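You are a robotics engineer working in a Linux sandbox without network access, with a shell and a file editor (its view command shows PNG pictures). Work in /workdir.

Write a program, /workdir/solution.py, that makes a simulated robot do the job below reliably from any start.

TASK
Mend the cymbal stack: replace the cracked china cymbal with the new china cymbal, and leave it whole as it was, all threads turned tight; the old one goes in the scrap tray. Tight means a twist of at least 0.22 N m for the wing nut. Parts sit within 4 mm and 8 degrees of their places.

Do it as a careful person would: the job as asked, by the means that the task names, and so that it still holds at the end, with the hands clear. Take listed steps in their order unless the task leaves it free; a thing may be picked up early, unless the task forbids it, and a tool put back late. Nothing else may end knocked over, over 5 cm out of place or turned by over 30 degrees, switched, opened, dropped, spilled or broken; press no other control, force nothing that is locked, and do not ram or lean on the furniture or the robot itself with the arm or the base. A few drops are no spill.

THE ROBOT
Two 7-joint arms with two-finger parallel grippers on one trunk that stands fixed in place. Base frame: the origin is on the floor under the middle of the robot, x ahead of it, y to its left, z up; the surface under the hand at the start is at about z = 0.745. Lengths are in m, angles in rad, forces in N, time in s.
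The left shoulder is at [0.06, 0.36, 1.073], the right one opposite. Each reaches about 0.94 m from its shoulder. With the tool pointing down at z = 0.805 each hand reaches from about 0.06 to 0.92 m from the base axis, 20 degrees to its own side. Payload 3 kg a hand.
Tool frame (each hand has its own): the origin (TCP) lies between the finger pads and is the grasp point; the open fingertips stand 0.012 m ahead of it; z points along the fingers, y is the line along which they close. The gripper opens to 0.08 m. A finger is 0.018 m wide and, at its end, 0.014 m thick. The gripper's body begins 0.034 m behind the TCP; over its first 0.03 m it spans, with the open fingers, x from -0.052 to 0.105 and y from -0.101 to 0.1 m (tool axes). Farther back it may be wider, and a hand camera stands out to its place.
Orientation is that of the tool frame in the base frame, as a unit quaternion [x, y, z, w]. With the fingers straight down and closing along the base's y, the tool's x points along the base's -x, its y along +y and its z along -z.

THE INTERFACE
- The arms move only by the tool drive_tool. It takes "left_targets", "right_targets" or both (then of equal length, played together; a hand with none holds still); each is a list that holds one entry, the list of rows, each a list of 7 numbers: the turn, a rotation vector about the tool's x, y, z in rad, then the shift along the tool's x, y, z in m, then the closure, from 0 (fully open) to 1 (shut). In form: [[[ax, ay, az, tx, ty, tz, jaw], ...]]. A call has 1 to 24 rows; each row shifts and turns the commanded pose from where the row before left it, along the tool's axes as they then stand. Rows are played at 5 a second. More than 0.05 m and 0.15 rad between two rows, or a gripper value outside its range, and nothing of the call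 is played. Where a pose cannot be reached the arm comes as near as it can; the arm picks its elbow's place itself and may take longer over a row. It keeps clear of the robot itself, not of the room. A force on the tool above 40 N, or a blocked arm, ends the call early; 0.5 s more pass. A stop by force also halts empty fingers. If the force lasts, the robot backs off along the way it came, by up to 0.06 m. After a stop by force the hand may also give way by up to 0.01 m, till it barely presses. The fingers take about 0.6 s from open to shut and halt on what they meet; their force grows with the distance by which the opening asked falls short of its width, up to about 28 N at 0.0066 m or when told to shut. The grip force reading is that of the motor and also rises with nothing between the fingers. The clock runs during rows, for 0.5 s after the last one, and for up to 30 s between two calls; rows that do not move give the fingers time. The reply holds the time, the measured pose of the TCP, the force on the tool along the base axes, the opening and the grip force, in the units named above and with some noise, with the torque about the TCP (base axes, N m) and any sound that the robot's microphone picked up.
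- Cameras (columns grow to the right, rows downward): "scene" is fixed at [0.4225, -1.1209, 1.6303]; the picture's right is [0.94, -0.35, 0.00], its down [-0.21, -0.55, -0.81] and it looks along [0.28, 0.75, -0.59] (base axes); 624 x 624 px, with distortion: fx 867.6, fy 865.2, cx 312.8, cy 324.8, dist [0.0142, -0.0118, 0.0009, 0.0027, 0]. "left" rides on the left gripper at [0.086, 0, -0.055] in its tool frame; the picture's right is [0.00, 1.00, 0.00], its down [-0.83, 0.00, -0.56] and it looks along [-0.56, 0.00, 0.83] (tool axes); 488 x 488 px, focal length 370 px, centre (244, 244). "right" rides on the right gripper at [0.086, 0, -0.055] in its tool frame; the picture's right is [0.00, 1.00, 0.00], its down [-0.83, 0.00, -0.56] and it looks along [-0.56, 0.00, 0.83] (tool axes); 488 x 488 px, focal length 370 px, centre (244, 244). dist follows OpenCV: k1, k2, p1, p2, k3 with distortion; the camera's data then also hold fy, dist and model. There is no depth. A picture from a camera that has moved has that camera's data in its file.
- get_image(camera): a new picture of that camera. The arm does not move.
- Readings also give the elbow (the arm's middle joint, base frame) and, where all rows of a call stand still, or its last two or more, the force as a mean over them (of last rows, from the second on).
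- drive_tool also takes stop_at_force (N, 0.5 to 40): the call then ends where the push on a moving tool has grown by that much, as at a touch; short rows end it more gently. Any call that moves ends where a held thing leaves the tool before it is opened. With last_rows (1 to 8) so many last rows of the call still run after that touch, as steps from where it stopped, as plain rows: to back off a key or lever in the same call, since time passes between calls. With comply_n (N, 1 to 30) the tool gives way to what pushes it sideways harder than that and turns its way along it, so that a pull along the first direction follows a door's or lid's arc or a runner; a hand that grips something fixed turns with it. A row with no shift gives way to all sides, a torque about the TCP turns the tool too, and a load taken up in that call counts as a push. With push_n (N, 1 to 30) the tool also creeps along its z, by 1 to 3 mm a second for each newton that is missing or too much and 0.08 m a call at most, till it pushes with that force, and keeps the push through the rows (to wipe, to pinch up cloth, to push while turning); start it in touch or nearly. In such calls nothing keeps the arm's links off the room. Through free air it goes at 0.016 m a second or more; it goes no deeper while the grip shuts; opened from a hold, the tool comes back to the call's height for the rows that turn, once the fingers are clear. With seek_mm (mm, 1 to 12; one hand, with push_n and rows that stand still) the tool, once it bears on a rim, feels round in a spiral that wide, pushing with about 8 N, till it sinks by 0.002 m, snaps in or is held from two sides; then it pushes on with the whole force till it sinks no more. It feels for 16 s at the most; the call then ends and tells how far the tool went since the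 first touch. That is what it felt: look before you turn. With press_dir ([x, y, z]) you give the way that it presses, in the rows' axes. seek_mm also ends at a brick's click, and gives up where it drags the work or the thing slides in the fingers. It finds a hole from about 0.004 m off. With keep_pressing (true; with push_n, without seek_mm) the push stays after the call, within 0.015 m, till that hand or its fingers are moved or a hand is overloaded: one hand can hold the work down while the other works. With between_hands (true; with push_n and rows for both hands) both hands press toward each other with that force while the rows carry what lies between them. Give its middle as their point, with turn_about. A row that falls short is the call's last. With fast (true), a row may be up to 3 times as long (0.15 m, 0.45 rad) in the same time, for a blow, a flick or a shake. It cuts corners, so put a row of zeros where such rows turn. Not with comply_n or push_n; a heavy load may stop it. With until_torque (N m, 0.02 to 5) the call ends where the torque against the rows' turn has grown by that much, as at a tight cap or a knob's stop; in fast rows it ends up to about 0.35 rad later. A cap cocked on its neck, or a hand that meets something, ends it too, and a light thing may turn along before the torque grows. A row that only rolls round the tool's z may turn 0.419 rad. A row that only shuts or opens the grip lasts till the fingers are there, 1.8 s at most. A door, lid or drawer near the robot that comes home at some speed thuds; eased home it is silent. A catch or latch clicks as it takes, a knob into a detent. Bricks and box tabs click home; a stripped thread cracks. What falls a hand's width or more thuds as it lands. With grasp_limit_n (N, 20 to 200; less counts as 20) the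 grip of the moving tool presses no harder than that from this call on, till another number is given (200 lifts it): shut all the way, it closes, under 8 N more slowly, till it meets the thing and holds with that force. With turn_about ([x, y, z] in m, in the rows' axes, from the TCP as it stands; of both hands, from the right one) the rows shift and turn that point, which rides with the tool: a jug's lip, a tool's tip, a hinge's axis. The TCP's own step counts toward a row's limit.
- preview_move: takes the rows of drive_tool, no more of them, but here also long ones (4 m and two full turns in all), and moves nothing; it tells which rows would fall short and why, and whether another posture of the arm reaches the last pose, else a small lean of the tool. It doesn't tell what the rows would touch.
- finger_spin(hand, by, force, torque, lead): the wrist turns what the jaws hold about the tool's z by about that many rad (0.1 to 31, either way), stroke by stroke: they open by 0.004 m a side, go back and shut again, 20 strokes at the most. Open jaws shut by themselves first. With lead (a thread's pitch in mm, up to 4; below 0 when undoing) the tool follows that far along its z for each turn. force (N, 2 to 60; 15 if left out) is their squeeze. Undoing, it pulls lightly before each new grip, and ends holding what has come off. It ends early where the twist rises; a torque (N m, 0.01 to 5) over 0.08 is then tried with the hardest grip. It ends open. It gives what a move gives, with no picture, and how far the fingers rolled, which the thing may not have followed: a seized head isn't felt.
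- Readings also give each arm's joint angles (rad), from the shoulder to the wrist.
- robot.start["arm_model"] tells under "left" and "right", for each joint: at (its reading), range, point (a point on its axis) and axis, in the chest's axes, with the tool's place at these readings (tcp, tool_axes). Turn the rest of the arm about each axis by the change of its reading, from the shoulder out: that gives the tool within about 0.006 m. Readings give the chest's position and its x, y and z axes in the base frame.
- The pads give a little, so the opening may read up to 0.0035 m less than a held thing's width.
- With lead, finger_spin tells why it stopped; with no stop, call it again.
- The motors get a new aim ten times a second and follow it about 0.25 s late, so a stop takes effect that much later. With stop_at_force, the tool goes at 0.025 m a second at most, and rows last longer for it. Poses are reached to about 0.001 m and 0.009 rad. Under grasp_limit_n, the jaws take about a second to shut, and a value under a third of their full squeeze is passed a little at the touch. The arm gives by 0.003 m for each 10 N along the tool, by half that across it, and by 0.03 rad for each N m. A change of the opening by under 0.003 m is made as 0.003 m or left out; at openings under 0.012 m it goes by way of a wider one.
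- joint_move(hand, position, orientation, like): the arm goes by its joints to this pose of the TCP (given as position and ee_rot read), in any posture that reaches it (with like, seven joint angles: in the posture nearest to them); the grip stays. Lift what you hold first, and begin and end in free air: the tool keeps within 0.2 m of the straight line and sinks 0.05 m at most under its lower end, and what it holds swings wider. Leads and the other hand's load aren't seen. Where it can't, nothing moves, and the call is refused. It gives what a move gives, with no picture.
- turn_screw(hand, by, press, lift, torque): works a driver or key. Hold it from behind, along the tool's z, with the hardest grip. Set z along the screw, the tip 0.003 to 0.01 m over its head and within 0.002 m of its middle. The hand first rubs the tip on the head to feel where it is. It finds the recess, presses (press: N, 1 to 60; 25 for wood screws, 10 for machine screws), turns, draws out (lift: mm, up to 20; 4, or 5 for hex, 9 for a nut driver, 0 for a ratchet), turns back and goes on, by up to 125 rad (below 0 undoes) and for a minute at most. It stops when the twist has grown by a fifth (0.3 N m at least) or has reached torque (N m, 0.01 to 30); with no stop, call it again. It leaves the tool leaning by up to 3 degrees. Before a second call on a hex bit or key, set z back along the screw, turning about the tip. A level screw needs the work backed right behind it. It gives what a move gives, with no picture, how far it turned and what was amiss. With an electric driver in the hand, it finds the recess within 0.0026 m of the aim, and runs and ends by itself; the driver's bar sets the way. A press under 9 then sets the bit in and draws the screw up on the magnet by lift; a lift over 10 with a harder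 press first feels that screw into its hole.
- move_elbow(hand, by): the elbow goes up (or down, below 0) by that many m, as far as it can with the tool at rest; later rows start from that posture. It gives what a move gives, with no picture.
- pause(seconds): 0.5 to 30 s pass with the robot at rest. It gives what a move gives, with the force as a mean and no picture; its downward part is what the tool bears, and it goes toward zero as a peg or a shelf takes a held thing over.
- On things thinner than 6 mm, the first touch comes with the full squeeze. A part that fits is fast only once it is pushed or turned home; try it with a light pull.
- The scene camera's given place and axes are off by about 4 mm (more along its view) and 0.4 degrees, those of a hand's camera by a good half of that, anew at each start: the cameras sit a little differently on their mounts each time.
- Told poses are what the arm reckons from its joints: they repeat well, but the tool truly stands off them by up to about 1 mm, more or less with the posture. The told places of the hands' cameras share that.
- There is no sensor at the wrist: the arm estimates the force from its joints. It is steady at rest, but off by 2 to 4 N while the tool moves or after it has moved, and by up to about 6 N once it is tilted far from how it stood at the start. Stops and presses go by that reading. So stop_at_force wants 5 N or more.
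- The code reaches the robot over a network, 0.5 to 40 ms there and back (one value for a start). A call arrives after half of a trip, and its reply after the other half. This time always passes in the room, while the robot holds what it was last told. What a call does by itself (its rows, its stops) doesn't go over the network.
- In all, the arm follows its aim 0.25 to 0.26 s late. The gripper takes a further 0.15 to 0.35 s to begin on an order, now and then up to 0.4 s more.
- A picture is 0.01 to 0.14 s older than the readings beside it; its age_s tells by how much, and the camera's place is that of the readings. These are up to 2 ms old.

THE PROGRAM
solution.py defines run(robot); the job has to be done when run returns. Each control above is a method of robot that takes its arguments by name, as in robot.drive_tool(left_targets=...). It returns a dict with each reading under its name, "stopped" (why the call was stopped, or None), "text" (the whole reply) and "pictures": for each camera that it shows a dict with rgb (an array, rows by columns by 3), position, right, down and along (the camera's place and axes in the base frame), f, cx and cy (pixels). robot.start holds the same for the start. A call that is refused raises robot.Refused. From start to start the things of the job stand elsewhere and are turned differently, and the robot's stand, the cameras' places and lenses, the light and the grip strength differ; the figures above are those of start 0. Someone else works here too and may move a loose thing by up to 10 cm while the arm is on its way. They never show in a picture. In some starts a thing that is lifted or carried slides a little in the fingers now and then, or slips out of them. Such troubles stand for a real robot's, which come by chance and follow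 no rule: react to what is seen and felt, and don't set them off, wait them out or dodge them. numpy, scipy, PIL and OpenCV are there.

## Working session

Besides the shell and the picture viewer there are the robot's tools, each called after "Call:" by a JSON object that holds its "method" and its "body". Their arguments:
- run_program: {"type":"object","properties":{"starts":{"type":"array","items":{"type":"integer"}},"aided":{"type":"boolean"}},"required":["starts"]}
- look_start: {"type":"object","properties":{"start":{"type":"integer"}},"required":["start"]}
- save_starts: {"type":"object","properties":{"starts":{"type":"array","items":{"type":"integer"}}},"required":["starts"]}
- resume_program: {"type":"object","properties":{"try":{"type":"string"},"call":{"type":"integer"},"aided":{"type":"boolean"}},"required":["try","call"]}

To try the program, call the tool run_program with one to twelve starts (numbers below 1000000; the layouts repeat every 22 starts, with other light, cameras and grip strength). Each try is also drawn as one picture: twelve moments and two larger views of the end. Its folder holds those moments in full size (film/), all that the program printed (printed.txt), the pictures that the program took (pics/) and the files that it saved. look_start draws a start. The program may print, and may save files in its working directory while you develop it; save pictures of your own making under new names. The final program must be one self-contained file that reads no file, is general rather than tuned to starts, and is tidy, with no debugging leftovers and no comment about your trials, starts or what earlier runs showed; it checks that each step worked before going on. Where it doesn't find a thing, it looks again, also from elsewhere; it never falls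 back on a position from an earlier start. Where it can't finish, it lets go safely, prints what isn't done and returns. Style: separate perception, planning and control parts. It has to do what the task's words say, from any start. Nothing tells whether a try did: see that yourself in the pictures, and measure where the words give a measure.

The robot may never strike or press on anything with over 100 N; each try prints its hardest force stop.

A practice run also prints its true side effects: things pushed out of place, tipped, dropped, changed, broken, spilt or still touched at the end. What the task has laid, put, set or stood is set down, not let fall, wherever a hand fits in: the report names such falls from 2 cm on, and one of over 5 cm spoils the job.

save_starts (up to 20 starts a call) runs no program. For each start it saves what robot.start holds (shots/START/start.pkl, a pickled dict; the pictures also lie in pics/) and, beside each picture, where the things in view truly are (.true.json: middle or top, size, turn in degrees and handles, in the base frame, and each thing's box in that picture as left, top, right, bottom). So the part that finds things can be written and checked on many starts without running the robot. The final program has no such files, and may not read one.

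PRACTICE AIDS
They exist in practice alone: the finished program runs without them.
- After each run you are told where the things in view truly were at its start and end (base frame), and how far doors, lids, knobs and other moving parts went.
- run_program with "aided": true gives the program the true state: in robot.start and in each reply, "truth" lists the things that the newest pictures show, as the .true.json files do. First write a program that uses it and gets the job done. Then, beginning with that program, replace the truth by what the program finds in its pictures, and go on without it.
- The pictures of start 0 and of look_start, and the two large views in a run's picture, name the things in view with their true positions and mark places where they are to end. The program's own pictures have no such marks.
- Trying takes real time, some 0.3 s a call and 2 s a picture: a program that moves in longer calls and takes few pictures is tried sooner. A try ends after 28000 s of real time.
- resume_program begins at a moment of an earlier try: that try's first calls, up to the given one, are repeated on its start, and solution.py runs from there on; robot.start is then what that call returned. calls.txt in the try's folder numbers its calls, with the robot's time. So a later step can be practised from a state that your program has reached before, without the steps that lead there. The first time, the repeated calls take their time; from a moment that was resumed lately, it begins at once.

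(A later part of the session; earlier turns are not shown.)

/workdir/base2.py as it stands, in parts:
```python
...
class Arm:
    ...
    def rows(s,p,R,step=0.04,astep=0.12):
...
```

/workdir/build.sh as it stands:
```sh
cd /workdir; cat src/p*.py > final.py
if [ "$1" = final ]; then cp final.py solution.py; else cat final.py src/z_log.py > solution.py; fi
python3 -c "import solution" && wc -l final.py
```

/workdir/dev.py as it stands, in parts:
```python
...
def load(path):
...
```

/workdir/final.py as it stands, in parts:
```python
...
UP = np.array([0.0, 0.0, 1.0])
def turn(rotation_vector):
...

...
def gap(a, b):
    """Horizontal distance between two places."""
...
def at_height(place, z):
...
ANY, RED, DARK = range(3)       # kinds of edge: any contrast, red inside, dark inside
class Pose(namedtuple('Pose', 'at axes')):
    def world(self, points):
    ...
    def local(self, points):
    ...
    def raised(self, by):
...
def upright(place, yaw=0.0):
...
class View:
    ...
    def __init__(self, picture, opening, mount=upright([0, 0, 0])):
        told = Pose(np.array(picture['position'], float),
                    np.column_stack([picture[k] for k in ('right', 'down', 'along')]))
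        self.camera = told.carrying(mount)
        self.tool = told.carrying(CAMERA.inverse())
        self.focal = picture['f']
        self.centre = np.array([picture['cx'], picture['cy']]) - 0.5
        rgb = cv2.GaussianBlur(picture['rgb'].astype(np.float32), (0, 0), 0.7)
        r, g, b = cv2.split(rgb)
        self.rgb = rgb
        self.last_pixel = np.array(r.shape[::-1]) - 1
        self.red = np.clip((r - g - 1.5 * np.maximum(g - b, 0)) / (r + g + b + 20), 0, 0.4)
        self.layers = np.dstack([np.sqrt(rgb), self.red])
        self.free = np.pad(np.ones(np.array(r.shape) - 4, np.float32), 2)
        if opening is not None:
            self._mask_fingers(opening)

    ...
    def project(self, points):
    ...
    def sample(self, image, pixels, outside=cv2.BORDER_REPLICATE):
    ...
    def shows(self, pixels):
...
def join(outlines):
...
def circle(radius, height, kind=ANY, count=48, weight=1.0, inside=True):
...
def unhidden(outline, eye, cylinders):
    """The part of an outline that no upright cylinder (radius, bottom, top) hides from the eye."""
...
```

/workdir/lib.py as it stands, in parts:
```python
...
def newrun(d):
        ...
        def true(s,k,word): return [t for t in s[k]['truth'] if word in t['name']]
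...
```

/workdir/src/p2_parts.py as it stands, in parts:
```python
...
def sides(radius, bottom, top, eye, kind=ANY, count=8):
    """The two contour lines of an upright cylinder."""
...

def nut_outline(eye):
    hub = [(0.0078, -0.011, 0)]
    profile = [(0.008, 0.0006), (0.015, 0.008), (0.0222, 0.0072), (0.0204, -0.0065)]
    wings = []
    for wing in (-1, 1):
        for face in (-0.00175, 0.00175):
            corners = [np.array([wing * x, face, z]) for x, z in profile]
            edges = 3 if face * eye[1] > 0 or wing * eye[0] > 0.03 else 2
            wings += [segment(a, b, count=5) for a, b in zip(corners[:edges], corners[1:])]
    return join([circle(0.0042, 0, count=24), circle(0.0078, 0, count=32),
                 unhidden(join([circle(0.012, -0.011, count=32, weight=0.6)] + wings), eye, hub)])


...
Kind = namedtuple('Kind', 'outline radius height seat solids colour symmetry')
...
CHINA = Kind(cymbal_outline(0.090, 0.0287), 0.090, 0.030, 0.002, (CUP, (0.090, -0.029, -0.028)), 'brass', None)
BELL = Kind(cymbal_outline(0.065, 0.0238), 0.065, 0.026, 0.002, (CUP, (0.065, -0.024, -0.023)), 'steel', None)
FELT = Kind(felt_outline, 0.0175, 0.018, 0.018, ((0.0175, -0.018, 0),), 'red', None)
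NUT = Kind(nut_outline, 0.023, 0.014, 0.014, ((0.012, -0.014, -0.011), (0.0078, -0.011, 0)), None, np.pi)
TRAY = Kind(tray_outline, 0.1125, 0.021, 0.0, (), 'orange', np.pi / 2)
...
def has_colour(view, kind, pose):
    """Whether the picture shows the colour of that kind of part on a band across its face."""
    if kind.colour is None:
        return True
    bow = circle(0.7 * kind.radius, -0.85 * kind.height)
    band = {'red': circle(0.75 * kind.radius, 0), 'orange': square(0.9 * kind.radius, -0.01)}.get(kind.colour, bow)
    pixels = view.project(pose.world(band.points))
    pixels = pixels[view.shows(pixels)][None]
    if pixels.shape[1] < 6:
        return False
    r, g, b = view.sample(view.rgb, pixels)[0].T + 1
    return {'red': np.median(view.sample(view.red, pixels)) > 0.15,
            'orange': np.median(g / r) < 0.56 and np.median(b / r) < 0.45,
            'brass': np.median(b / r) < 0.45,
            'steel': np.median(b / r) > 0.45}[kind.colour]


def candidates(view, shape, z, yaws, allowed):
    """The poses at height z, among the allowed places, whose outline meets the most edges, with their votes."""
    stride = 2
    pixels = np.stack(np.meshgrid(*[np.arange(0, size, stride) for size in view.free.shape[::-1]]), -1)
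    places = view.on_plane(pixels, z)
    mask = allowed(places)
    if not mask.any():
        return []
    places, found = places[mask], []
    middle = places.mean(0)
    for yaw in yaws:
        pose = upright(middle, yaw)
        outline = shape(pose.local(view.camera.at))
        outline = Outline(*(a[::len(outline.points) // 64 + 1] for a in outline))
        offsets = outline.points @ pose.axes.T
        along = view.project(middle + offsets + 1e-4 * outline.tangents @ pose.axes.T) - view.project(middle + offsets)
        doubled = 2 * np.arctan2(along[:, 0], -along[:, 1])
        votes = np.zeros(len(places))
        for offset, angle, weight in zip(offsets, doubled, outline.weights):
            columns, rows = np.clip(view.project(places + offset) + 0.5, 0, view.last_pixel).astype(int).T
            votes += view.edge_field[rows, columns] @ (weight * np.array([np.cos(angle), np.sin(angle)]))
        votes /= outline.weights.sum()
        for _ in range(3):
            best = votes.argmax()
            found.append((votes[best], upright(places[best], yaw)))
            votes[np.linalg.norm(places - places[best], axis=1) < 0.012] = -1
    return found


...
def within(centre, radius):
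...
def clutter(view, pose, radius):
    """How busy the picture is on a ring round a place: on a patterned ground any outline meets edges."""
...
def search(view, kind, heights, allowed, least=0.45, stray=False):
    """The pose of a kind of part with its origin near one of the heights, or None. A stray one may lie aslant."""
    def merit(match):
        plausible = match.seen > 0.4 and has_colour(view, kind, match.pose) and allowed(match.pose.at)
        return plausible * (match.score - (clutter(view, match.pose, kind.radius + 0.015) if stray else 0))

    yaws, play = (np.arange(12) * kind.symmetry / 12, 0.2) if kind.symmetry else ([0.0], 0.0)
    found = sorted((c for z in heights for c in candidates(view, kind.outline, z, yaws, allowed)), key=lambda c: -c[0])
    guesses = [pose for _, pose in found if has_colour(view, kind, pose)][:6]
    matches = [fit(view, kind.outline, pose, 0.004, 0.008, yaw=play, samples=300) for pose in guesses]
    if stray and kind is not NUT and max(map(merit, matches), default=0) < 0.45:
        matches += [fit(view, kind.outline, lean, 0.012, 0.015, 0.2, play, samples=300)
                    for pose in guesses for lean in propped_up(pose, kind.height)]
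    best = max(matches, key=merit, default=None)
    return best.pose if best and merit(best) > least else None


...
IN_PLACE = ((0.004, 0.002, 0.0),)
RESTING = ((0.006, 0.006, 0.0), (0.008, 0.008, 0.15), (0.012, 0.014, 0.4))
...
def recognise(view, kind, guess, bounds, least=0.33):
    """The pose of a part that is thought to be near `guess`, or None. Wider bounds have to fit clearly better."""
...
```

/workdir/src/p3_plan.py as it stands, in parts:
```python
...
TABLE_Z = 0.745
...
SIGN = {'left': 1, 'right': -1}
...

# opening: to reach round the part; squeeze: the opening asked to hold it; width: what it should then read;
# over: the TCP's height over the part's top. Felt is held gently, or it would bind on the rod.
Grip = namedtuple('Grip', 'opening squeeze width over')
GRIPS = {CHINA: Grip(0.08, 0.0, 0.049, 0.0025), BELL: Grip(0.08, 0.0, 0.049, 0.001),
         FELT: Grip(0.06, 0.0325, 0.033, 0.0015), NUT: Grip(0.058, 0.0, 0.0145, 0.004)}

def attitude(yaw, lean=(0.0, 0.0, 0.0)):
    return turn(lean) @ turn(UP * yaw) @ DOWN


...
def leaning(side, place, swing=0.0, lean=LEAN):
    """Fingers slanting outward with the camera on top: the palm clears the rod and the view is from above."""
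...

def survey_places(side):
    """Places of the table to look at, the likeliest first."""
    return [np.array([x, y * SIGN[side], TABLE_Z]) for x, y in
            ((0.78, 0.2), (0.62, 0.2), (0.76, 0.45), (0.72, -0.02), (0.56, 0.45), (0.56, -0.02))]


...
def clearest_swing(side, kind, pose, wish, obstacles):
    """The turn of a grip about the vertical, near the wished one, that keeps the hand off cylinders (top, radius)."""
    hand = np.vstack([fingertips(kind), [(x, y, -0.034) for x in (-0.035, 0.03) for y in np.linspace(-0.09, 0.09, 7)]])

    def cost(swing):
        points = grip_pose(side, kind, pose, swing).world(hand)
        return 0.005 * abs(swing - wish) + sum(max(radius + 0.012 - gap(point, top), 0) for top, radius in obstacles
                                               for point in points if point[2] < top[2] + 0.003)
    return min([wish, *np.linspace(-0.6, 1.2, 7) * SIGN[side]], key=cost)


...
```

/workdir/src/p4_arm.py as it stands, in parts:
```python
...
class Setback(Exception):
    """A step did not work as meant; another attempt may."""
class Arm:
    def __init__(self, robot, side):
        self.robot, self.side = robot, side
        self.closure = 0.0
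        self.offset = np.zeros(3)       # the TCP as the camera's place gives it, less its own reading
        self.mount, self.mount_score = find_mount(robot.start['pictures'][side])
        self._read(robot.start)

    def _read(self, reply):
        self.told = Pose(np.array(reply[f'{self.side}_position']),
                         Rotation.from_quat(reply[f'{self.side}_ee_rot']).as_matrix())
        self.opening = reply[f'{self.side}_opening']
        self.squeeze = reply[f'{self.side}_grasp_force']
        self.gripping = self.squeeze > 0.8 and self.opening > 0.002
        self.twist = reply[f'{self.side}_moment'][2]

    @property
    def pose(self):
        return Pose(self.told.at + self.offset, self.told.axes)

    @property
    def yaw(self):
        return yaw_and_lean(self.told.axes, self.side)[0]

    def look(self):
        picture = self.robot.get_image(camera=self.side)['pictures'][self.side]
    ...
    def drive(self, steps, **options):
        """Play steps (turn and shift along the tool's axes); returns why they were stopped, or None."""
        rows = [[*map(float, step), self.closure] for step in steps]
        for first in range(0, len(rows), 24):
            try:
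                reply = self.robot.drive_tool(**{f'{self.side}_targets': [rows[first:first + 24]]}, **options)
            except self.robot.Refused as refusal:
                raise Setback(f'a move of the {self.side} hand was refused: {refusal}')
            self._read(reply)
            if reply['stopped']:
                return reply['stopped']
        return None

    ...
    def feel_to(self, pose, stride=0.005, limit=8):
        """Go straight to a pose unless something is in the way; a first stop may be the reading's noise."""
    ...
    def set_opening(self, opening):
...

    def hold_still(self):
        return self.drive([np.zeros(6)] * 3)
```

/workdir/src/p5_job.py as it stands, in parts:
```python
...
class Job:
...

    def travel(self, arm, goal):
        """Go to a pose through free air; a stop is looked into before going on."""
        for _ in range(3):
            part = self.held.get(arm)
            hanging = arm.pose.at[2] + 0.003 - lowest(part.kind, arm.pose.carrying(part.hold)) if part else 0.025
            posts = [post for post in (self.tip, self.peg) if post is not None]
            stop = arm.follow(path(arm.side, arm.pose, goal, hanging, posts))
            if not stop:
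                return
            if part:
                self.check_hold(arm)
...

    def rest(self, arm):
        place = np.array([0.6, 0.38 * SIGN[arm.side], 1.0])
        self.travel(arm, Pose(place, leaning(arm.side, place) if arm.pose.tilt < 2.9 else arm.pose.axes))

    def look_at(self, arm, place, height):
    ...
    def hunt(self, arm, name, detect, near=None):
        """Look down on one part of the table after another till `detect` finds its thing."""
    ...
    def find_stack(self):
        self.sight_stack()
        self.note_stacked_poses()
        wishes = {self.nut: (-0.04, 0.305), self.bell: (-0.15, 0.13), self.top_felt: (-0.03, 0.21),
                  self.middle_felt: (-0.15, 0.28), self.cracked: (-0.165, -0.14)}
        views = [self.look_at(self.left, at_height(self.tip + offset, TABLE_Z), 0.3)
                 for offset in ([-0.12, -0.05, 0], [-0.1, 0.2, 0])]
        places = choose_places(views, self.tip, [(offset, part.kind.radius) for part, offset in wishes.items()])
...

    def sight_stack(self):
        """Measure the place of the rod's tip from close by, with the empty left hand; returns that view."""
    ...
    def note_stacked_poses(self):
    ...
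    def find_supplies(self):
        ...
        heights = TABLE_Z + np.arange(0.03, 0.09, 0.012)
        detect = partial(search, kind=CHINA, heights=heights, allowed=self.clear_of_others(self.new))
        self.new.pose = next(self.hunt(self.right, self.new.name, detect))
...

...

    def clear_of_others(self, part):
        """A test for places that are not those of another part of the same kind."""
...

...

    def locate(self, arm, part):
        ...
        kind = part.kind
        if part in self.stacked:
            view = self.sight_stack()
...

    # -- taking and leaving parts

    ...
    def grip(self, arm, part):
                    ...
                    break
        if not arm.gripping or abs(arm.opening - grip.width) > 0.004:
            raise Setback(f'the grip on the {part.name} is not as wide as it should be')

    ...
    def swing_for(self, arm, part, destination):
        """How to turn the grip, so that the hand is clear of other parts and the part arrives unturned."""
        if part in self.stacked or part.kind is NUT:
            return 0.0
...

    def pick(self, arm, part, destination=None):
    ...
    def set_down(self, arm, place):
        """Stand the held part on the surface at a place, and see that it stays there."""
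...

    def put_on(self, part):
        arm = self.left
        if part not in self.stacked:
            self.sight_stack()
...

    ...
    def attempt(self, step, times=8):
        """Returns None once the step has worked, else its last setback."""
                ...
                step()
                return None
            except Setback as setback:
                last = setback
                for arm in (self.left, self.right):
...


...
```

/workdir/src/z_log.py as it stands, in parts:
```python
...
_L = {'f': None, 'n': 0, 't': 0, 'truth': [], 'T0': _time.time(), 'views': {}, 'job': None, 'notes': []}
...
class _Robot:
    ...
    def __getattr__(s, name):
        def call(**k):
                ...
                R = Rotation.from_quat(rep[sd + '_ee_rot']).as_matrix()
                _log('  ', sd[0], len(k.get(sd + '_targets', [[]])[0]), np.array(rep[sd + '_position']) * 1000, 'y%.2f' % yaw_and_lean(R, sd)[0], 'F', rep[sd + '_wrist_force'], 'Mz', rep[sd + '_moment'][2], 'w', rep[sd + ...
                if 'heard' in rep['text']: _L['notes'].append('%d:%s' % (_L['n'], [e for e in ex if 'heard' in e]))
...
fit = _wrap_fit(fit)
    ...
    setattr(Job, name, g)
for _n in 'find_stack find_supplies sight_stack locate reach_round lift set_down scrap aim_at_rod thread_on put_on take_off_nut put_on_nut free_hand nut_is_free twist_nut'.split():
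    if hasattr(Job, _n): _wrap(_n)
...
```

View /workdir/tw2.png

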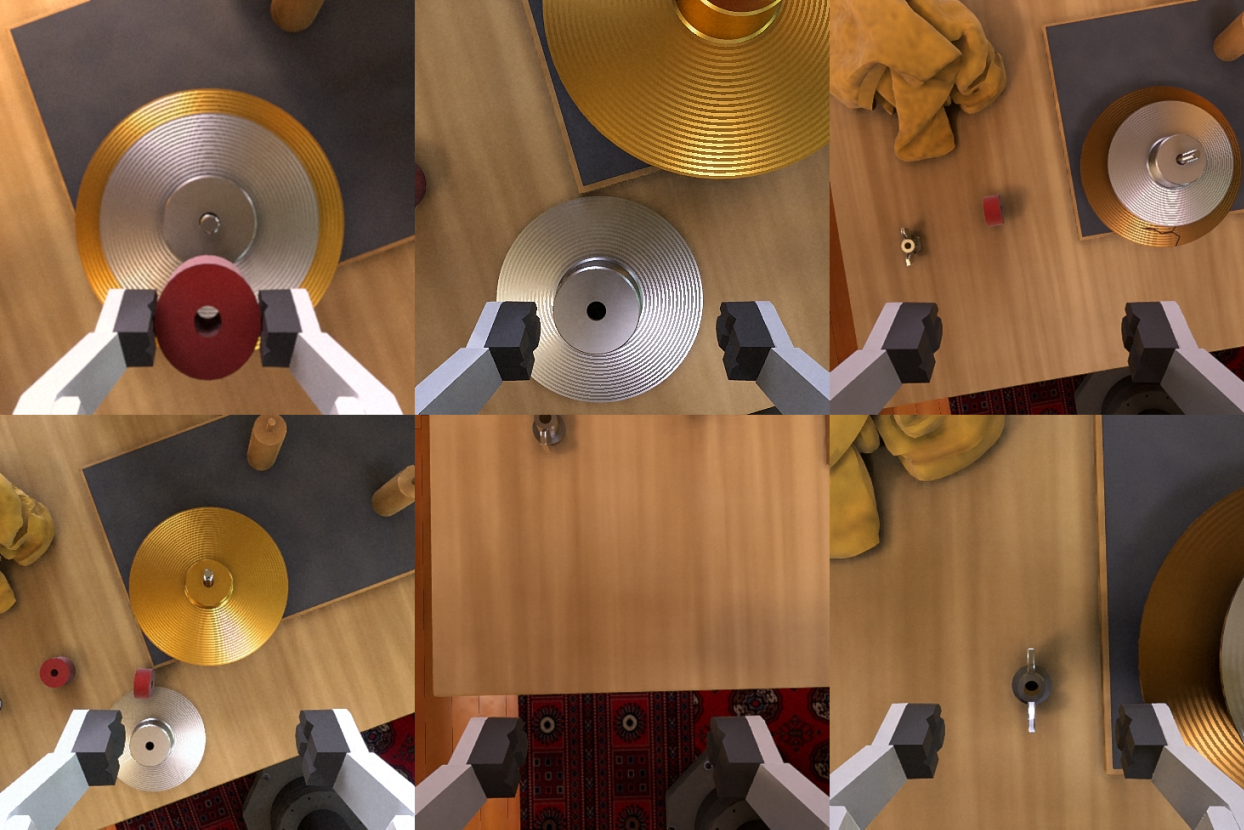

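```bash
cd /workdir && cp -r src src_v3 && cat > solution.py <<'E'
import numpy as np
def run(robot):
    s=robot.start
    print(s['left_joint angles'],s['left_elbow'],s['left_position'])
    for by in (-0.04,0.08):
        r=robot.move_elbow(hand='left',by=by)
        print(by,r['left_joint angles'],r['left_elbow'],r['left_position'],[l for l in r['text'].split('\n') if not l.startswith(('left_','right_','chest','time'))])
E
python3 - <<'E'
import pickle
s=pickle.load(open('/workdir/shots/0/start.pkl','rb'))
print(s.keys())
m=s['arm_model']['left'];print(m.keys() if isinstance(m,dict) else type(m))
print(str(m)[:1500])
E
sed -n '525,528p' runs/029_start61/calls.txt | cut -c1-200; grep -c "out of reach" runs/02[57]*/log.txt | tr '\n' ' '
```

```text
dict_keys(['stopped', 'text', 'time', 'left_position', 'left_ee_rot', 'left_wrist_force', 'left_moment', 'left_opening', 'left_grasp_force', 'left_joint angles', 'left_elbow', 'right_position', 'right_ee_rot', 'right_wrist_force', 'right_moment', 'right_opening', 'right_grasp_force', 'right_joint angles', 'right_elbow', 'chest position', 'chest axes', 'pictures', 'arm_model'])
dict_keys(['at', 'range', 'point', 'axis', 'slides', 'tcp', 'tool_axes'])
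{'at': [0.22113, -0.13893, 0.09425, 2.22495, 0.01571, 1.05278, 0.3098], 'range': [[-2.86234, 2.86234], [-1.72788, 1.72788], [-2.86234, 2.86234], [0.10472, 3.03687], [-2.86234, 2.86234], [-0.57596, 3.12414], [-3.64774, 2.07694]], 'point': [[0.06, 0.36, 0.0], [0.06, 0.36, 0.0], [0.0173, 0.3696, 0.313], [0.095, 0.3442, 0.3243], [0.4518, 0.2297, 0.2067], [0.4518, 0.2297, 0.2067], [0.5359, 0.203, 0.0999]], 'axis': [[0.0, 0.0, -1.0], [0.2194, 0.9756, 0.0], [0.1351, -0.0304, -0.9904], [0.3094, 0.9509, 0.013], [-0.8292, 0.263, 0.4932], [0.302, 0.9533, -0.0006], [-0.0019, 0.0013, 1.0]], 'slides': [False, False, False, False, False, False, False], 'tcp': [0.5361, 0.2029, -0.0001], 'tool_axes': [[-1.0, -0.0029, -0.0019], [-0.0029, 1.0, -0.0013], [0.0019, -0.0013, -1.0]]}
525 707.6 s drive_tool
526 708.3 s drive_tool
527 709.2 s drive_tool
528 710.1 s drive_tool
runs/025_start27/log.txt:0 runs/025_start28/log.txt:0 runs/025_start29/log.txt:0 runs/025_start30/log.txt:0 runs/025_start31/log.txt:0 runs/025_start32/log.txt:0 runs/025_start33/log.txt:0 runs/025_start34/log.txt:0 runs/025_start35/log.txt:0 runs/025_start36/log.txt:0 runs/025_start37/log.txt:0 runs/025_start38/log.txt:0 runs/027_start100/log.txt:0 runs/027_start101/log.txt:0 runs/027_start102/log.txt:0 runs/027_start103/log.txt:0 runs/027_start104/log.txt:0 runs/027_start105/log.txt:0 runs/027_start106/log.txt:0 runs/027_start107/log.txt:0 
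```

Call:
{"method": "resume_program", "body": {"try": "029_start61", "call": 525, "aided": true}}

```text
start 61: the program ran to its end; ended at 709 s after 2 calls; force stops 0; side effects: cs felt is still touched; picture: runs/030_start61/film.png
truly, at the start (base frame, m): cymbal felt middle [0.785, 0.095, 0.845], turned -90.0 degrees; new china cymbal middle [0.81, -0.15, 0.796], turned -90.0 degrees; small bell cymbal middle [0.785, 0.095, 0.823], turned -90.0 degrees; wing nut middle [0.785, 0.095, 0.865], turned -90.0 degrees; cracked china cymbal middle [0.785, 0.095, 0.801], turned -90.0 degrees; scrap top [0.865, -0.377, 0.758], turned -90.0 degrees; table cymbal stand middle [0.785, 0.095, 0.81], turned -90.0 degrees
truly, at the end (base frame, m): cymbal felt middle [0.755, 0.106, 0.888], turned 84.0 degrees; new china cymbal middle [0.785, 0.095, 0.801], turned -80.0 degrees; small bell cymbal middle [0.785, 0.095, 0.823], turned -90.0 degrees; cracked china cymbal middle [0.866, -0.374, 0.773], turned -133.0 degrees; scrap top [0.865, -0.377, 0.758], turned -90.0 degrees; table cymbal stand middle [0.785, 0.095, 0.81], turned -90.0 degrees; cymbal kit board middle [0.85, -0.15, 0.783], turned -90.0 degrees; yellow band t-shirt middle [0.962, 0.358, 0.78], its own corners (two of the hem, then the upper outer ends) [[1.004, 0.384, 0.746], [0.964, 0.347, 0.746], [0.849, 0.385, 0.746], [0.932, 0.394, 0.746]], the middle of its top edge [0.93, 0.379, 0.803], 16% lying open; scrap tray middle [0.865, -0.377, 0.766], turned -90.0 degrees
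[0.438, 0.949, -0.209, 1.033, -2.84, -0.574, -0.19] [0.3431, 0.247, 1.1911] [0.7518, 0.1072, 0.8994]
-0.04 [0.438, 0.949, -0.211, 1.033, -2.838, -0.574, -0.19] [0.3421, 0.247, 1.1921] [0.7517, 0.1068, 0.8996] ['left hand out of reach, approached as far as the arm can: row 1']
0.08 [0.438, 0.949, -0.211, 1.033, -2.838, -0.574, -0.19] [0.3421, 0.247, 1.1921] [0.7517, 0.1068, 0.8996] ['left hand out of reach, approached as far as the arm can: row 1']
```

```bash
cd /workdir && cat > ed.py <<'E'
def sub(p,*pairs):
    s=open(p).read()
    for old,new in pairs:
        assert s.count(old)==1,(p,old,s.count(old))
        s=s.replace(old,new)
    open(p,'w').write(s)
def span(p,a,b,new):
    s=open(p).read();i=s.index(a);j=s.index(b,i);open(p,'w').write(s[:i]+new+s[j:])
E
python3 - <<'E'
from ed import *
sub('src/p2_parts.py',
("def nut_outline(eye):",'''def rolled_felt_outline(eye):
    """A felt that stands on its rim, with its axis along x."""
    felt = Pose(np.array([0.009, 0, -0.0177]), turn([0, np.pi / 2, 0]))
    eye = felt.local(eye)
    rims = unhidden(join([circle(0.0177, 0), circle(0.0177, -0.018)]), eye, [(0.0178, -0.018, 0)])
    outline = join([rims, sides(0.0177, -0.018, 0, eye, RED)])
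    return outline._replace(points=felt.world(outline.points), tangents=outline.tangents @ felt.axes.T)


def nut_outline(eye):'''),
("NUT = Kind(","ROLLED_FELT = Kind(rolled_felt_outline, 0.009, 0.035, 0.0, (), 'red', np.pi)\nNUT = Kind("))
sub('src/p4_arm.py',
("""        self._read(robot.start)
""","""        self.home = robot.start[f'{side}_joint angles']
        self._read(robot.start)
"""),
("""        self.twist = reply[f'{self.side}_moment'][2]
""","""        self.twist = reply[f'{self.side}_moment'][2]
        self.rolled_over = abs(reply[f'{self.side}_joint angles'][4]) > 2.0

    def _order(self, control, **arguments):
        try:
            reply = control(**arguments)
        except self.robot.Refused as refusal:
            raise Setback(f'a move of the {self.side} hand was refused: {refusal}')
        self._read(reply)
        return reply['stopped']
"""),
("""    def hold_still(self):
        return self.drive([np.zeros(6)] * 3)
""","""    def hold_still(self):
        return self.drive([np.zeros(6)] * 3)

    def unwind(self):
        \"\"\"Take up the first posture again, with the tool where it is; this needs free air all round.\"\"\"
        self._order(self.robot.joint_move, hand=self.side, position=self.told.at.tolist(),
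                    orientation=Rotation.from_matrix(self.told.axes).as_quat().tolist(), like=list(self.home))
"""))
span('src/p4_arm.py',"            try:\n                reply = self.robot.drive_tool","        return None\n\n    def follow","""            stop = self._order(self.robot.drive_tool, **{f'{self.side}_targets': [rows[first:first + 24]]}, **options)
            if stop:
                return stop
""")
sub('src/p3_plan.py',
("def survey_places(side):",'''def resting_pose(side):
    place = np.array([0.6, 0.38 * SIGN[side], 1.0])
    return Pose(place, leaning(side, place))


def survey_places(side):'''),
("""    return min([wish, *np.linspace(-0.6, 1.2, 7) * SIGN[side]], key=cost)""",
"""    return min([0.0, np.pi / 2] if kind is NUT else [wish, *np.linspace(-0.6, 1.2, 7) * SIGN[side]], key=cost)"""),
("width: what it should then read;","widths: what it may then read;"),
("'opening squeeze width over'","'opening squeeze widths over'"))
span('src/p3_plan.py',"GRIPS = {","\n\ndef attitude","""GRIPS = {CHINA: Grip(0.08, 0.0, [0.049], 0.0025), BELL: Grip(0.08, 0.0, [0.049], 0.001),
         FELT: Grip(0.06, 0.0325, [0.033], 0.0015), NUT: Grip(0.058, 0.0, [0.0145, 0.044], 0.004)}
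""")
p='src/p5_job.py'
sub(p,
('''    def travel(self, arm, goal):
        """Go to a pose through free air; a stop is looked into before going on."""''',
'''    def travel(self, arm, goal):
        """Go to a pose; a wrist that has rolled over would soon meet its limits, and is unwound on a detour."""
        self.cross(arm, goal)
        if arm.rolled_over:
            self.cross(arm, resting_pose(arm.side))
            arm.unwind()
            self.cross(arm, goal)

    def cross(self, arm, goal):
        """Go to a pose through free air; a stop is looked into before going on."""'''),
("""        place = np.array([0.6, 0.38 * SIGN[arm.side], 1.0])
        self.travel(arm, Pose(place, leaning(arm.side, place) if arm.pose.tilt < 2.9 else arm.pose.axes))
""","""        goal = resting_pose(arm.side)
        self.travel(arm, goal if arm.pose.tilt < 2.9 else Pose(goal.at, arm.pose.axes))
"""),
("allowed=self.clear_of_others(self.new))","allowed=partial(self.might_be, self.new))"),
("abs(arm.opening - grip.width) > 0.004","np.abs(np.subtract(grip.widths, arm.opening)).min() > 0.004"),
("if part in self.stacked or part.kind is NUT:","if part in self.stacked:"),
("""            self.sight_stack()
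            self.pick(arm, part, self.tip)
            if part.pose.tilt > 0.1:
                self.set_down(arm, part.parking)
                self.pick(arm, part, self.tip)
""","""            self.fetch(part)
"""),
("""    def put_on(self, part):
        arm = self.left
""",'''    def fetch(self, part):
        """Pick up a part for the stack; one that had to be gripped askew is set down and taken afresh."""
        arm = self.left
        self.sight_stack()
        self.pick(arm, part, self.tip)
        if part.pose.tilt > 0.1 or arm.opening > GRIPS[part.kind].widths[0] + 0.004:
            self.set_down(arm, part.parking)
            self.pick(arm, part, self.tip)

    def put_on(self, part):
'''),
("""            self.sight_stack()
            self.pick(self.left, self.nut)
""","""            self.fetch(self.nut)
"""))
span(p,"    def clear_of_others(","    # -- taking and leaving parts",'''    def might_be(self, part, places):
        """Which places a part could be at: low down or on something, and not where its twin is."""
        kind = part.kind
        others = [other for other in self.parts if other is not part and other.pose is not None]
        possible = places[..., 2] < TABLE_Z + (0.1 if kind is CHINA else kind.height + 0.025)
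        for other in others:
            possible |= within(other.pose.at, other.kind.radius + kind.radius)(places)
        for other in others:
            if other.kind is kind and (other not in self.stacked or kind is CHINA):
                possible &= ~within(other.pose.at, kind.radius)(places)
        return possible if part.pose is None else possible & within(part.pose.at, 0.3)(places)

    def locate(self, arm, part):
        """Measure a part's pose from close by, searching for it if it is not where it was."""
        if part in self.stacked:
            return self.locate_on_stack(part)
        pose = recognise(self.look_at(arm, part.pose.at, 0.08), part.kind, part.pose, RESTING[:1], 0.43)
        guesses = self.hunt(arm, part.name, partial(self.spot_stray, part), part.pose.at)
        while pose is None:
            guess = next(guesses)
            pose = recognise(self.look_at(arm, guess.at, 0.08), part.kind, guess, RESTING, 0.43)
        part.pose = pose
        if part is self.nut and gap(pose.at, self.tip) < 0.004:
            self.stacked.append(part)
            raise Setback('the wing nut is on the rod')

    def locate_on_stack(self, part):
        view = self.sight_stack()
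        self.note_stacked_poses()
        if part is self.nut:
            pose = search(view, NUT, self.tip[2] + np.array([0.001, 0.008]), within(self.tip, 0.004), 0.33)
        else:
            pose = recognise(view, part.kind, part.pose, IN_PLACE)
        if pose is None:
            self.stacked.remove(part)
            raise Setback(f'the {part.name} is not on the stack')
        part.pose = pose

    def spot_stray(self, part, view):
        """The rough pose of a part that has gone astray, or None; a felt on its rim is first pushed over."""
        allowed = partial(self.might_be, part)
        rolled = part.kind is FELT and search(view, ROLLED_FELT, TABLE_Z + np.array([0.035, 0.044]), allowed, 0.55)
        if rolled:
            self.topple(part, rolled)
            raise Setback(f'the {part.name} stood on its rim')
        heights = TABLE_Z + part.kind.height + np.arange(0.002, 0.11, 0.015)
        return search(view, part.kind, heights, allowed, 0.33, stray=True)

    def topple(self, felt, rolled):
        """Push the top of a felt that stands on its rim, if there is room toward the felt's parking place."""
        arm, axis = self.left, rolled.axes[:, 0]
        rolled = recognise(self.look_at(arm, rolled.at, 0.08), ROLLED_FELT, rolled, RESTING[1:2]) or rolled
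        arm.set_opening(0.0)
        for way in sorted([axis, -axis], key=lambda way: gap(rolled.at + 0.03 * way, felt.parking)):
            start = Pose(rolled.at - 0.036 * way + UP * 0.007, leaning(arm.side, rolled.at))
            self.travel(arm, start.raised(0.07))
            if arm.feel_to(start) and arm.feel_to(Pose(start.at + 0.04 * way, start.axes)):
                felt.pose = upright(rolled.at + 0.03 * way - UP * (ROLLED_FELT.height - FELT.height))
                return
            arm.feel_to(arm.pose.raised(0.07))

''')
sub('src/z_log.py',("'w', rep[sd + '_opening']","'j', rep[sd + '_joint angles'][4:6], 'w', rep[sd + '_opening']"),
("nut_is_free twist_nut'","nut_is_free twist_nut topple fetch'"))
open('src/z_log.py','a').write('''_uw = Arm.unwind
def _uw2(self): _L['notes'].append('%d:unwind' % _L['n']); _uw(self)
Arm.unwind = _uw2
''')
E
sed -i 's/Mz (\\S+) w (\\S+)/Mz (\\S+).*? w (\\S+)/' twists.py
sh build.sh; python3 - <<'E'
from lib import *
for d,ks in (('runs/029_start57',(134,132)),('runs/029_start55',(394,398,400,402)),('runs/029_start61',(484,508)),('runs/028_start54',(139,)),('runs/028_start52',(146,))):
    r=newrun(d)
    for k in ks:
        v=r.view(k);T=r.true(k,'felt');t0=time.time()
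        p=search(v,ROLLED_FELT,TABLE_Z+np.array([0.035,0.044]),within(np.array(T[0]['centre']),0.3),0.0)
        m=p and fit(v,ROLLED_FELT.outline,p,0.001,0.001)
        print(d[-7:],k,[(t['centre'],t['tilt'],t['yaw']) for t in T],p and (p.at*1000,round(np.degrees(p.yaw)),round(m.score,2),round(m.seen,2)),'%.1fs'%(time.time()-t0))
E
```

```text
1306 final.py
start57 134 [([0.769, 0.29, 0.762], 90, -2.0)] (array([770.07, 291.1 , 775.24]), 88, 0.58, np.float64(1.0)) 2.4s
start57 132 [([0.769, 0.29, 0.762], 90, -2.0)] (array([770.24, 289.53, 780.29]), 88, 0.57, np.float64(0.89)) 2.0s
start55 394 [([0.704, 0.207, 0.763], 89, 156.0), ([0.754, 0.304, 0.754], 0, -72.0)] (array([703.69, 205.77, 778.2 ]), 66, 0.61, np.float64(1.0)) 2.1s
start55 398 [([0.704, 0.207, 0.763], 89, 156.0), ([0.754, 0.304, 0.754], 0, -72.0)] (array([703.92, 205.16, 776.92]), 67, 0.62, np.float64(1.0)) 2.2s
start55 400 [([0.704, 0.207, 0.763], 89, 156.0), ([0.754, 0.304, 0.754], 0, -72.0)] (array([703.16, 206.18, 778.53]), 66, 0.66, np.float64(0.71)) 1.5s
start55 402 [([0.704, 0.207, 0.763], 89, 156.0), ([0.754, 0.304, 0.754], 0, -72.0)] (array([532.74, 214.25, 775.14]), 90, 0.7, np.float64(1.0)) 2.3s
start61 484 [([0.693, 0.384, 0.754], 0, -32.0)] (array([540.9 , 396.54, 780.28]), 0, 0.52, np.float64(1.0)) 2.4s
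start61 508 [([0.66, 0.185, 0.754], 0, 84.0)] (array([518.76, 158.81, 780.5 ]), 80, 0.49, np.float64(0.68)) 2.3s
start54 139 [([0.768, 0.263, 0.754], 0, -82.0)] (array([536.03, 304.28, 773.24]), 89, 0.63, np.float64(1.0)) 2.2s
start52 146 [([0.758, 0.274, 0.754], 0, -76.0)] (array([541.2 , 336.55, 783.77]), 88, 0.63, np.float64(1.0)) 1.8s
```

```bash
cd /workdir && python3 - <<'E'
from ed import *
sub('src/p2_parts.py',("if stray and kind is not NUT and max","if stray and not kind.symmetry and max"))
E
cat > rolltest.py <<'E'
from lib import *
for d,ks in (('runs/029_start57',(134,132)),('runs/029_start55',(394,398,400,402)),('runs/029_start61',(484,508)),('runs/028_start54',(139,)),('runs/028_start52',(146,))):
    r=newrun(d)
    for k in ks:
        v=r.view(k);T=r.true(k,'felt');t0=time.time()
        p=search(v,ROLLED_FELT,TABLE_Z+np.array([0.035,0.044]),within(np.array(T[0]['centre']),0.3),0.0,True)
        m=p and fit(v,ROLLED_FELT.outline,p,0.001,0.001)
        ring=p and v.sample(v.red,v.project(p.world(circle(0.03,0).points))[None])
        print(d[-7:],k,[(t['centre'],t['tilt']) for t in T][:1],p and (p.at*1000,round(np.degrees(p.yaw)),round(m.score,2),round(clutter(v,p,0.024),2),round(float((ring>0.12).mean()),2)),'%.1fs'%(time.time()-t0))
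E
python3 rolltest.py
```

```text
start57 134 [([0.769, 0.29, 0.762], 90)] (array([770.07, 291.1 , 775.24]), 88, 0.58, 0.16, 0.0) 2.1s
start57 132 [([0.769, 0.29, 0.762], 90)] (array([770.24, 289.53, 780.29]), 88, 0.57, 0.07, 0.0) 2.2s
start55 394 [([0.704, 0.207, 0.763], 89)] (array([703.85, 205.09, 780.9 ]), 66, 0.61, 0.17, 0.0) 2.1s
start55 398 [([0.704, 0.207, 0.763], 89)] (array([703.92, 205.16, 776.92]), 67, 0.62, 0.22, 0.0) 2.2s
start55 400 [([0.704, 0.207, 0.763], 89)] (array([703.16, 206.18, 778.53]), 66, 0.66, 0.13, 0.0) 1.4s
start55 402 [([0.704, 0.207, 0.763], 89)] (array([704.43, 205.33, 779.28]), 66, 0.64, 0.3, 0.0) 2.3s
start61 484 [([0.693, 0.384, 0.754], 0)] (array([545.1 , 390.13, 788.01]), 0, 0.48, 0.33, 0.69) 2.1s
start61 508 [([0.66, 0.185, 0.754], 0)] (array([518.76, 158.81, 780.5 ]), 80, 0.49, 0.21, 0.6) 2.0s
start54 139 [([0.768, 0.263, 0.754], 0)] (array([544.95, 305.63, 790.98]), 90, 0.59, 0.43, 0.71) 2.4s
start52 146 [([0.758, 0.274, 0.754], 0)] (array([541.2 , 336.55, 783.77]), 88, 0.63, 0.38, 0.9) 2.1s
```

```bash
cd /workdir && python3 - <<'E'
from ed import *
sub('src/p2_parts.py',
("""    return {'red': np.median(view.sample(view.red, pixels)) > 0.15,
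""","""    surroundings = view.sample(view.red, view.project(pose.world(circle(0.03, 0).points))[None])
    return {'red': np.median(view.sample(view.red, pixels)) > max(0.15, 2 * np.percentile(surroundings, 70)),
"""),
("on a band across its face.","on a band across its face (red: only there)."))
sub('src/p5_job.py',("allowed, 0.55)","allowed)"))
E
sed -i 's/,0.3),0.0,True)/,0.3),0.0)/' rolltest.py; python3 rolltest.py; cat > colourtest.py <<'E'
from lib import *
import sys
# margin of the red test on every logged felt fit
R=[]
for d in sorted(sum([glob.glob(a) for a in sys.argv[1:]],[])):
    r=newrun(d);name=''
    for l in open(d+'/log.txt'):
        g=re.search(r'>> (\S+) ?(.*)',l)
        if g and g[2]: name=g[2]
        if g and 'nut' in g[1]: name=''
        g=re.search(r'fit (held|recognise) \[([^]]*)\].*score ([\d.]+)',l)
        if g and 'felt' in name and float(g[3])>0.45:
            v=r.view(int(l.split()[0]));p=upright(np.array(g[2].split(),float)/1000)
            px=v.project(p.world(circle(0.013,0).points));px=px[v.shows(px)][None]
            if px.shape[1]<6: continue
            R.append((np.median(v.sample(v.red,px)),np.percentile(v.sample(v.red,v.project(p.world(circle(0.03,0).points))[None]),70),d[-8:],l.split()[0]))
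print(len(R));print(sorted(R)[:8]);print(sorted(R,key=lambda x:-x[1])[:5])
E
python3 colourtest.py 'runs/025*' 'runs/027*' | sed 's/np.float32//g'
```

```text
start57 134 [([0.769, 0.29, 0.762], 90)] (array([770.07, 291.1 , 775.24]), 88, 0.58, 0.16, 0.0) 2.4s
start57 132 [([0.769, 0.29, 0.762], 90)] (array([770.24, 289.53, 780.29]), 88, 0.57, 0.07, 0.0) 2.2s
start55 394 [([0.704, 0.207, 0.763], 89)] (array([703.69, 205.77, 778.2 ]), 66, 0.61, 0.18, 0.0) 2.3s
start55 398 [([0.704, 0.207, 0.763], 89)] (array([703.92, 205.16, 776.92]), 67, 0.62, 0.22, 0.0) 2.4s
start55 400 [([0.704, 0.207, 0.763], 89)] (array([703.16, 206.18, 778.53]), 66, 0.66, 0.13, 0.0) 1.6s
start55 402 [([0.704, 0.207, 0.763], 89)] (array([704.  , 205.29, 781.38]), 66, 0.64, 0.29, 0.0) 2.5s
start61 484 [([0.693, 0.384, 0.754], 0)] None 2.3s
start61 508 [([0.66, 0.185, 0.754], 0)] None 2.3s
start54 139 [([0.768, 0.263, 0.754], 0)] (array([538.96, 123.78, 778.55]), 133, 0.54, 0.11, 0.12) 2.3s
start52 146 [([0.758, 0.274, 0.754], 0)] None 1.9s
532
[((0.35024545), (0.0), 'start104', '163'), ((0.35588855), (0.012338389), 'start104', '122'), ((0.3561979), (0.0), 'start104', '131'), ((0.3571111), (0.0), 'start104', '336'), ((0.35759473), (0.0), 'start104', '170'), ((0.35798174), (0.0), 'start104', '286'), ((0.35831735), (0.0), 'start104', '159'), ((0.3590805), (0.0005920777), 'start101', '129')]
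[((0.3988824), (0.04057132), '_start37', '133'), ((0.39999998), (0.037090883), '_start37', '129'), ((0.4), (0.035685025), '_start37', '387'), ((0.39930832), (0.023174213), '_start27', '123'), ((0.4), (0.022712717), '_start36', '121')]
```

```bash
cd /workdir && python3 - <<'E'
from ed import *
sub('src/p2_parts.py',("max(0.15, 2 * np.percentile(surroundings, 70))","max(0.2, 3 * np.percentile(surroundings, 70))"))
sub('src/p5_job.py',
("""        if rolled:
            self.topple(part, rolled)
""","""        rolled = rolled and recognise(self.look_at(self.left, rolled.at, 0.08), ROLLED_FELT, rolled, RESTING[1:2], 0.43)
        if rolled:
            self.topple(part, rolled)
"""),
("""        rolled = recognise(self.look_at(arm, rolled.at, 0.08), ROLLED_FELT, rolled, RESTING[1:2]) or rolled
""",""),
("~within(other.pose.at, kind.radius)(places)","~within(other.pose.at, max(kind.radius, 0.03))(places)"))
E
python3 rolltest.py | cut -c1-140
cat > src/z_resume.py <<'E'


# ===== development only: carry on from a moment of an earlier try =====
def _resume(robot):
    robot.start = dict(robot.drive_tool(left_targets=[[[0, 0, 0, 0, 0, 0, 0.0]]]))
    robot.start['pictures'] = {s: robot.get_image(camera=s)['pictures'][s] for s in ('left', 'right')}
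    job = Job(robot)
    job.left.home = [0.222, -0.14, 0.094, 2.225, 0.016, 1.052, 0.309]
    job.tip = np.array(TIP); job.peg = job.tip + [0.025, -0.245, -0.045]
    wishes = {job.nut: (-0.04, 0.305), job.bell: (-0.15, 0.13), job.top_felt: (-0.03, 0.21), job.middle_felt: (-0.15, 0.28), job.cracked: (-0.165, -0.14), job.new: (-0.165, -0.14)}
    for p, w in wishes.items():
        p.parking = at_height(job.tip[:2] + w, TABLE_Z); p.pose = upright(p.parking + UP * p.kind.height)
    job.new.pose = upright(job.peg - UP * 0.012)
    for step in SETUP(job):
        print('step ->', job.attempt(step, times=4))
    job.attempt(partial(job.rest, job.left), times=1)
_run = _resume
def lost(job, part): part.pose = upright(at_height(job.left.pose.at, TABLE_Z + part.kind.height))
E
mk(){ sh build.sh; cat src/z_resume.py >> solution.py; cat >> solution.py; }
mk <<'E'
TIP=[0.7855,0.095,0.867]
def SETUP(job):
    job.stacked=job.stacked[:3]; job.note_stacked_poses(); lost(job,job.top_felt)
    return [partial(job.park,job.left,job.top_felt)]
E
```

```text
start57 134 [([0.769, 0.29, 0.762], 90)] (array([770.07, 291.1 , 775.24]), 88, 0.58, 0.16, 0.0) 2.3s
start57 132 [([0.769, 0.29, 0.762], 90)] (array([770.24, 289.53, 780.29]), 88, 0.57, 0.07, 0.0) 2.2s
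start55 394 [([0.704, 0.207, 0.763], 89)] (array([703.69, 205.77, 778.2 ]), 66, 0.61, 0.18, 0.0) 2.2s
start55 398 [([0.704, 0.207, 0.763], 89)] (array([703.92, 205.16, 776.92]), 67, 0.62, 0.22, 0.0) 2.2s
start55 400 [([0.704, 0.207, 0.763], 89)] (array([703.16, 206.18, 778.53]), 66, 0.66, 0.13, 0.0) 1.6s
start55 402 [([0.704, 0.207, 0.763], 89)] (array([704.  , 205.29, 781.38]), 66, 0.64, 0.29, 0.0) 2.5s
start61 484 [([0.693, 0.384, 0.754], 0)] None 2.1s
start61 508 [([0.66, 0.185, 0.754], 0)] None 2.1s
start54 139 [([0.768, 0.263, 0.754], 0)] (array([538.96, 123.78, 778.55]), 133, 0.54, 0.11, 0.12) 2.2s
start52 146 [([0.758, 0.274, 0.754], 0)] None 2.0s
1307 final.py
```

Call:
{"method": "resume_program", "body": {"try": "029_start57", "call": 130, "aided": true}}

```text
start 57: the program ran to its end; ended at 242 s after 39 calls; force stops 0; side effects: none; picture: runs/031_start57/film.png
truly, at the start (base frame, m): cymbal felt middle [0.785, 0.095, 0.845], turned -90.0 degrees; new china cymbal middle [0.81, -0.15, 0.796], turned -90.0 degrees; small bell cymbal middle [0.785, 0.095, 0.823], turned -90.0 degrees; wing nut middle [0.785, 0.095, 0.865], turned -90.0 degrees; cracked china cymbal middle [0.785, 0.095, 0.801], turned -90.0 degrees; scrap top [0.865, -0.377, 0.758], turned -90.0 degrees; table cymbal stand middle [0.785, 0.095, 0.81], turned -90.0 degrees; cymbal kit board middle [0.85, -0.15, 0.783], turned -90.0 degrees
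truly, at the end (base frame, m): cymbal felt middle [0.754, 0.306, 0.754], turned 82.0 degrees; new china cymbal middle [0.81, -0.15, 0.796], turned -90.0 degrees; small bell cymbal middle [0.785, 0.095, 0.823], turned -90.0 degrees; cracked china cymbal middle [0.785, 0.095, 0.801], turned -90.0 degrees; scrap top [0.865, -0.377, 0.758], turned -90.0 degrees; cymbal kit board middle [0.85, -0.15, 0.783], turned -90.0 degrees; scrap tray middle [0.865, -0.377, 0.766], turned -90.0 degrees; table cymbal stand middle [0.785, 0.095, 0.81], turned -90.0 degrees; yellow band t-shirt middle [0.962, 0.358, 0.78], its own corners (two of the hem, then the upper outer ends) [[1.004, 0.384, 0.746], [0.964, 0.347, 0.746], [0.849, 0.385, 0.746], [0.932, 0.394, 0.746]], the middle of its top edge [0.93, 0.379, 0.803], 16% lying open
step -> None
calls 39 sim 241.7 real 397 13:top felt stood on its rim
```

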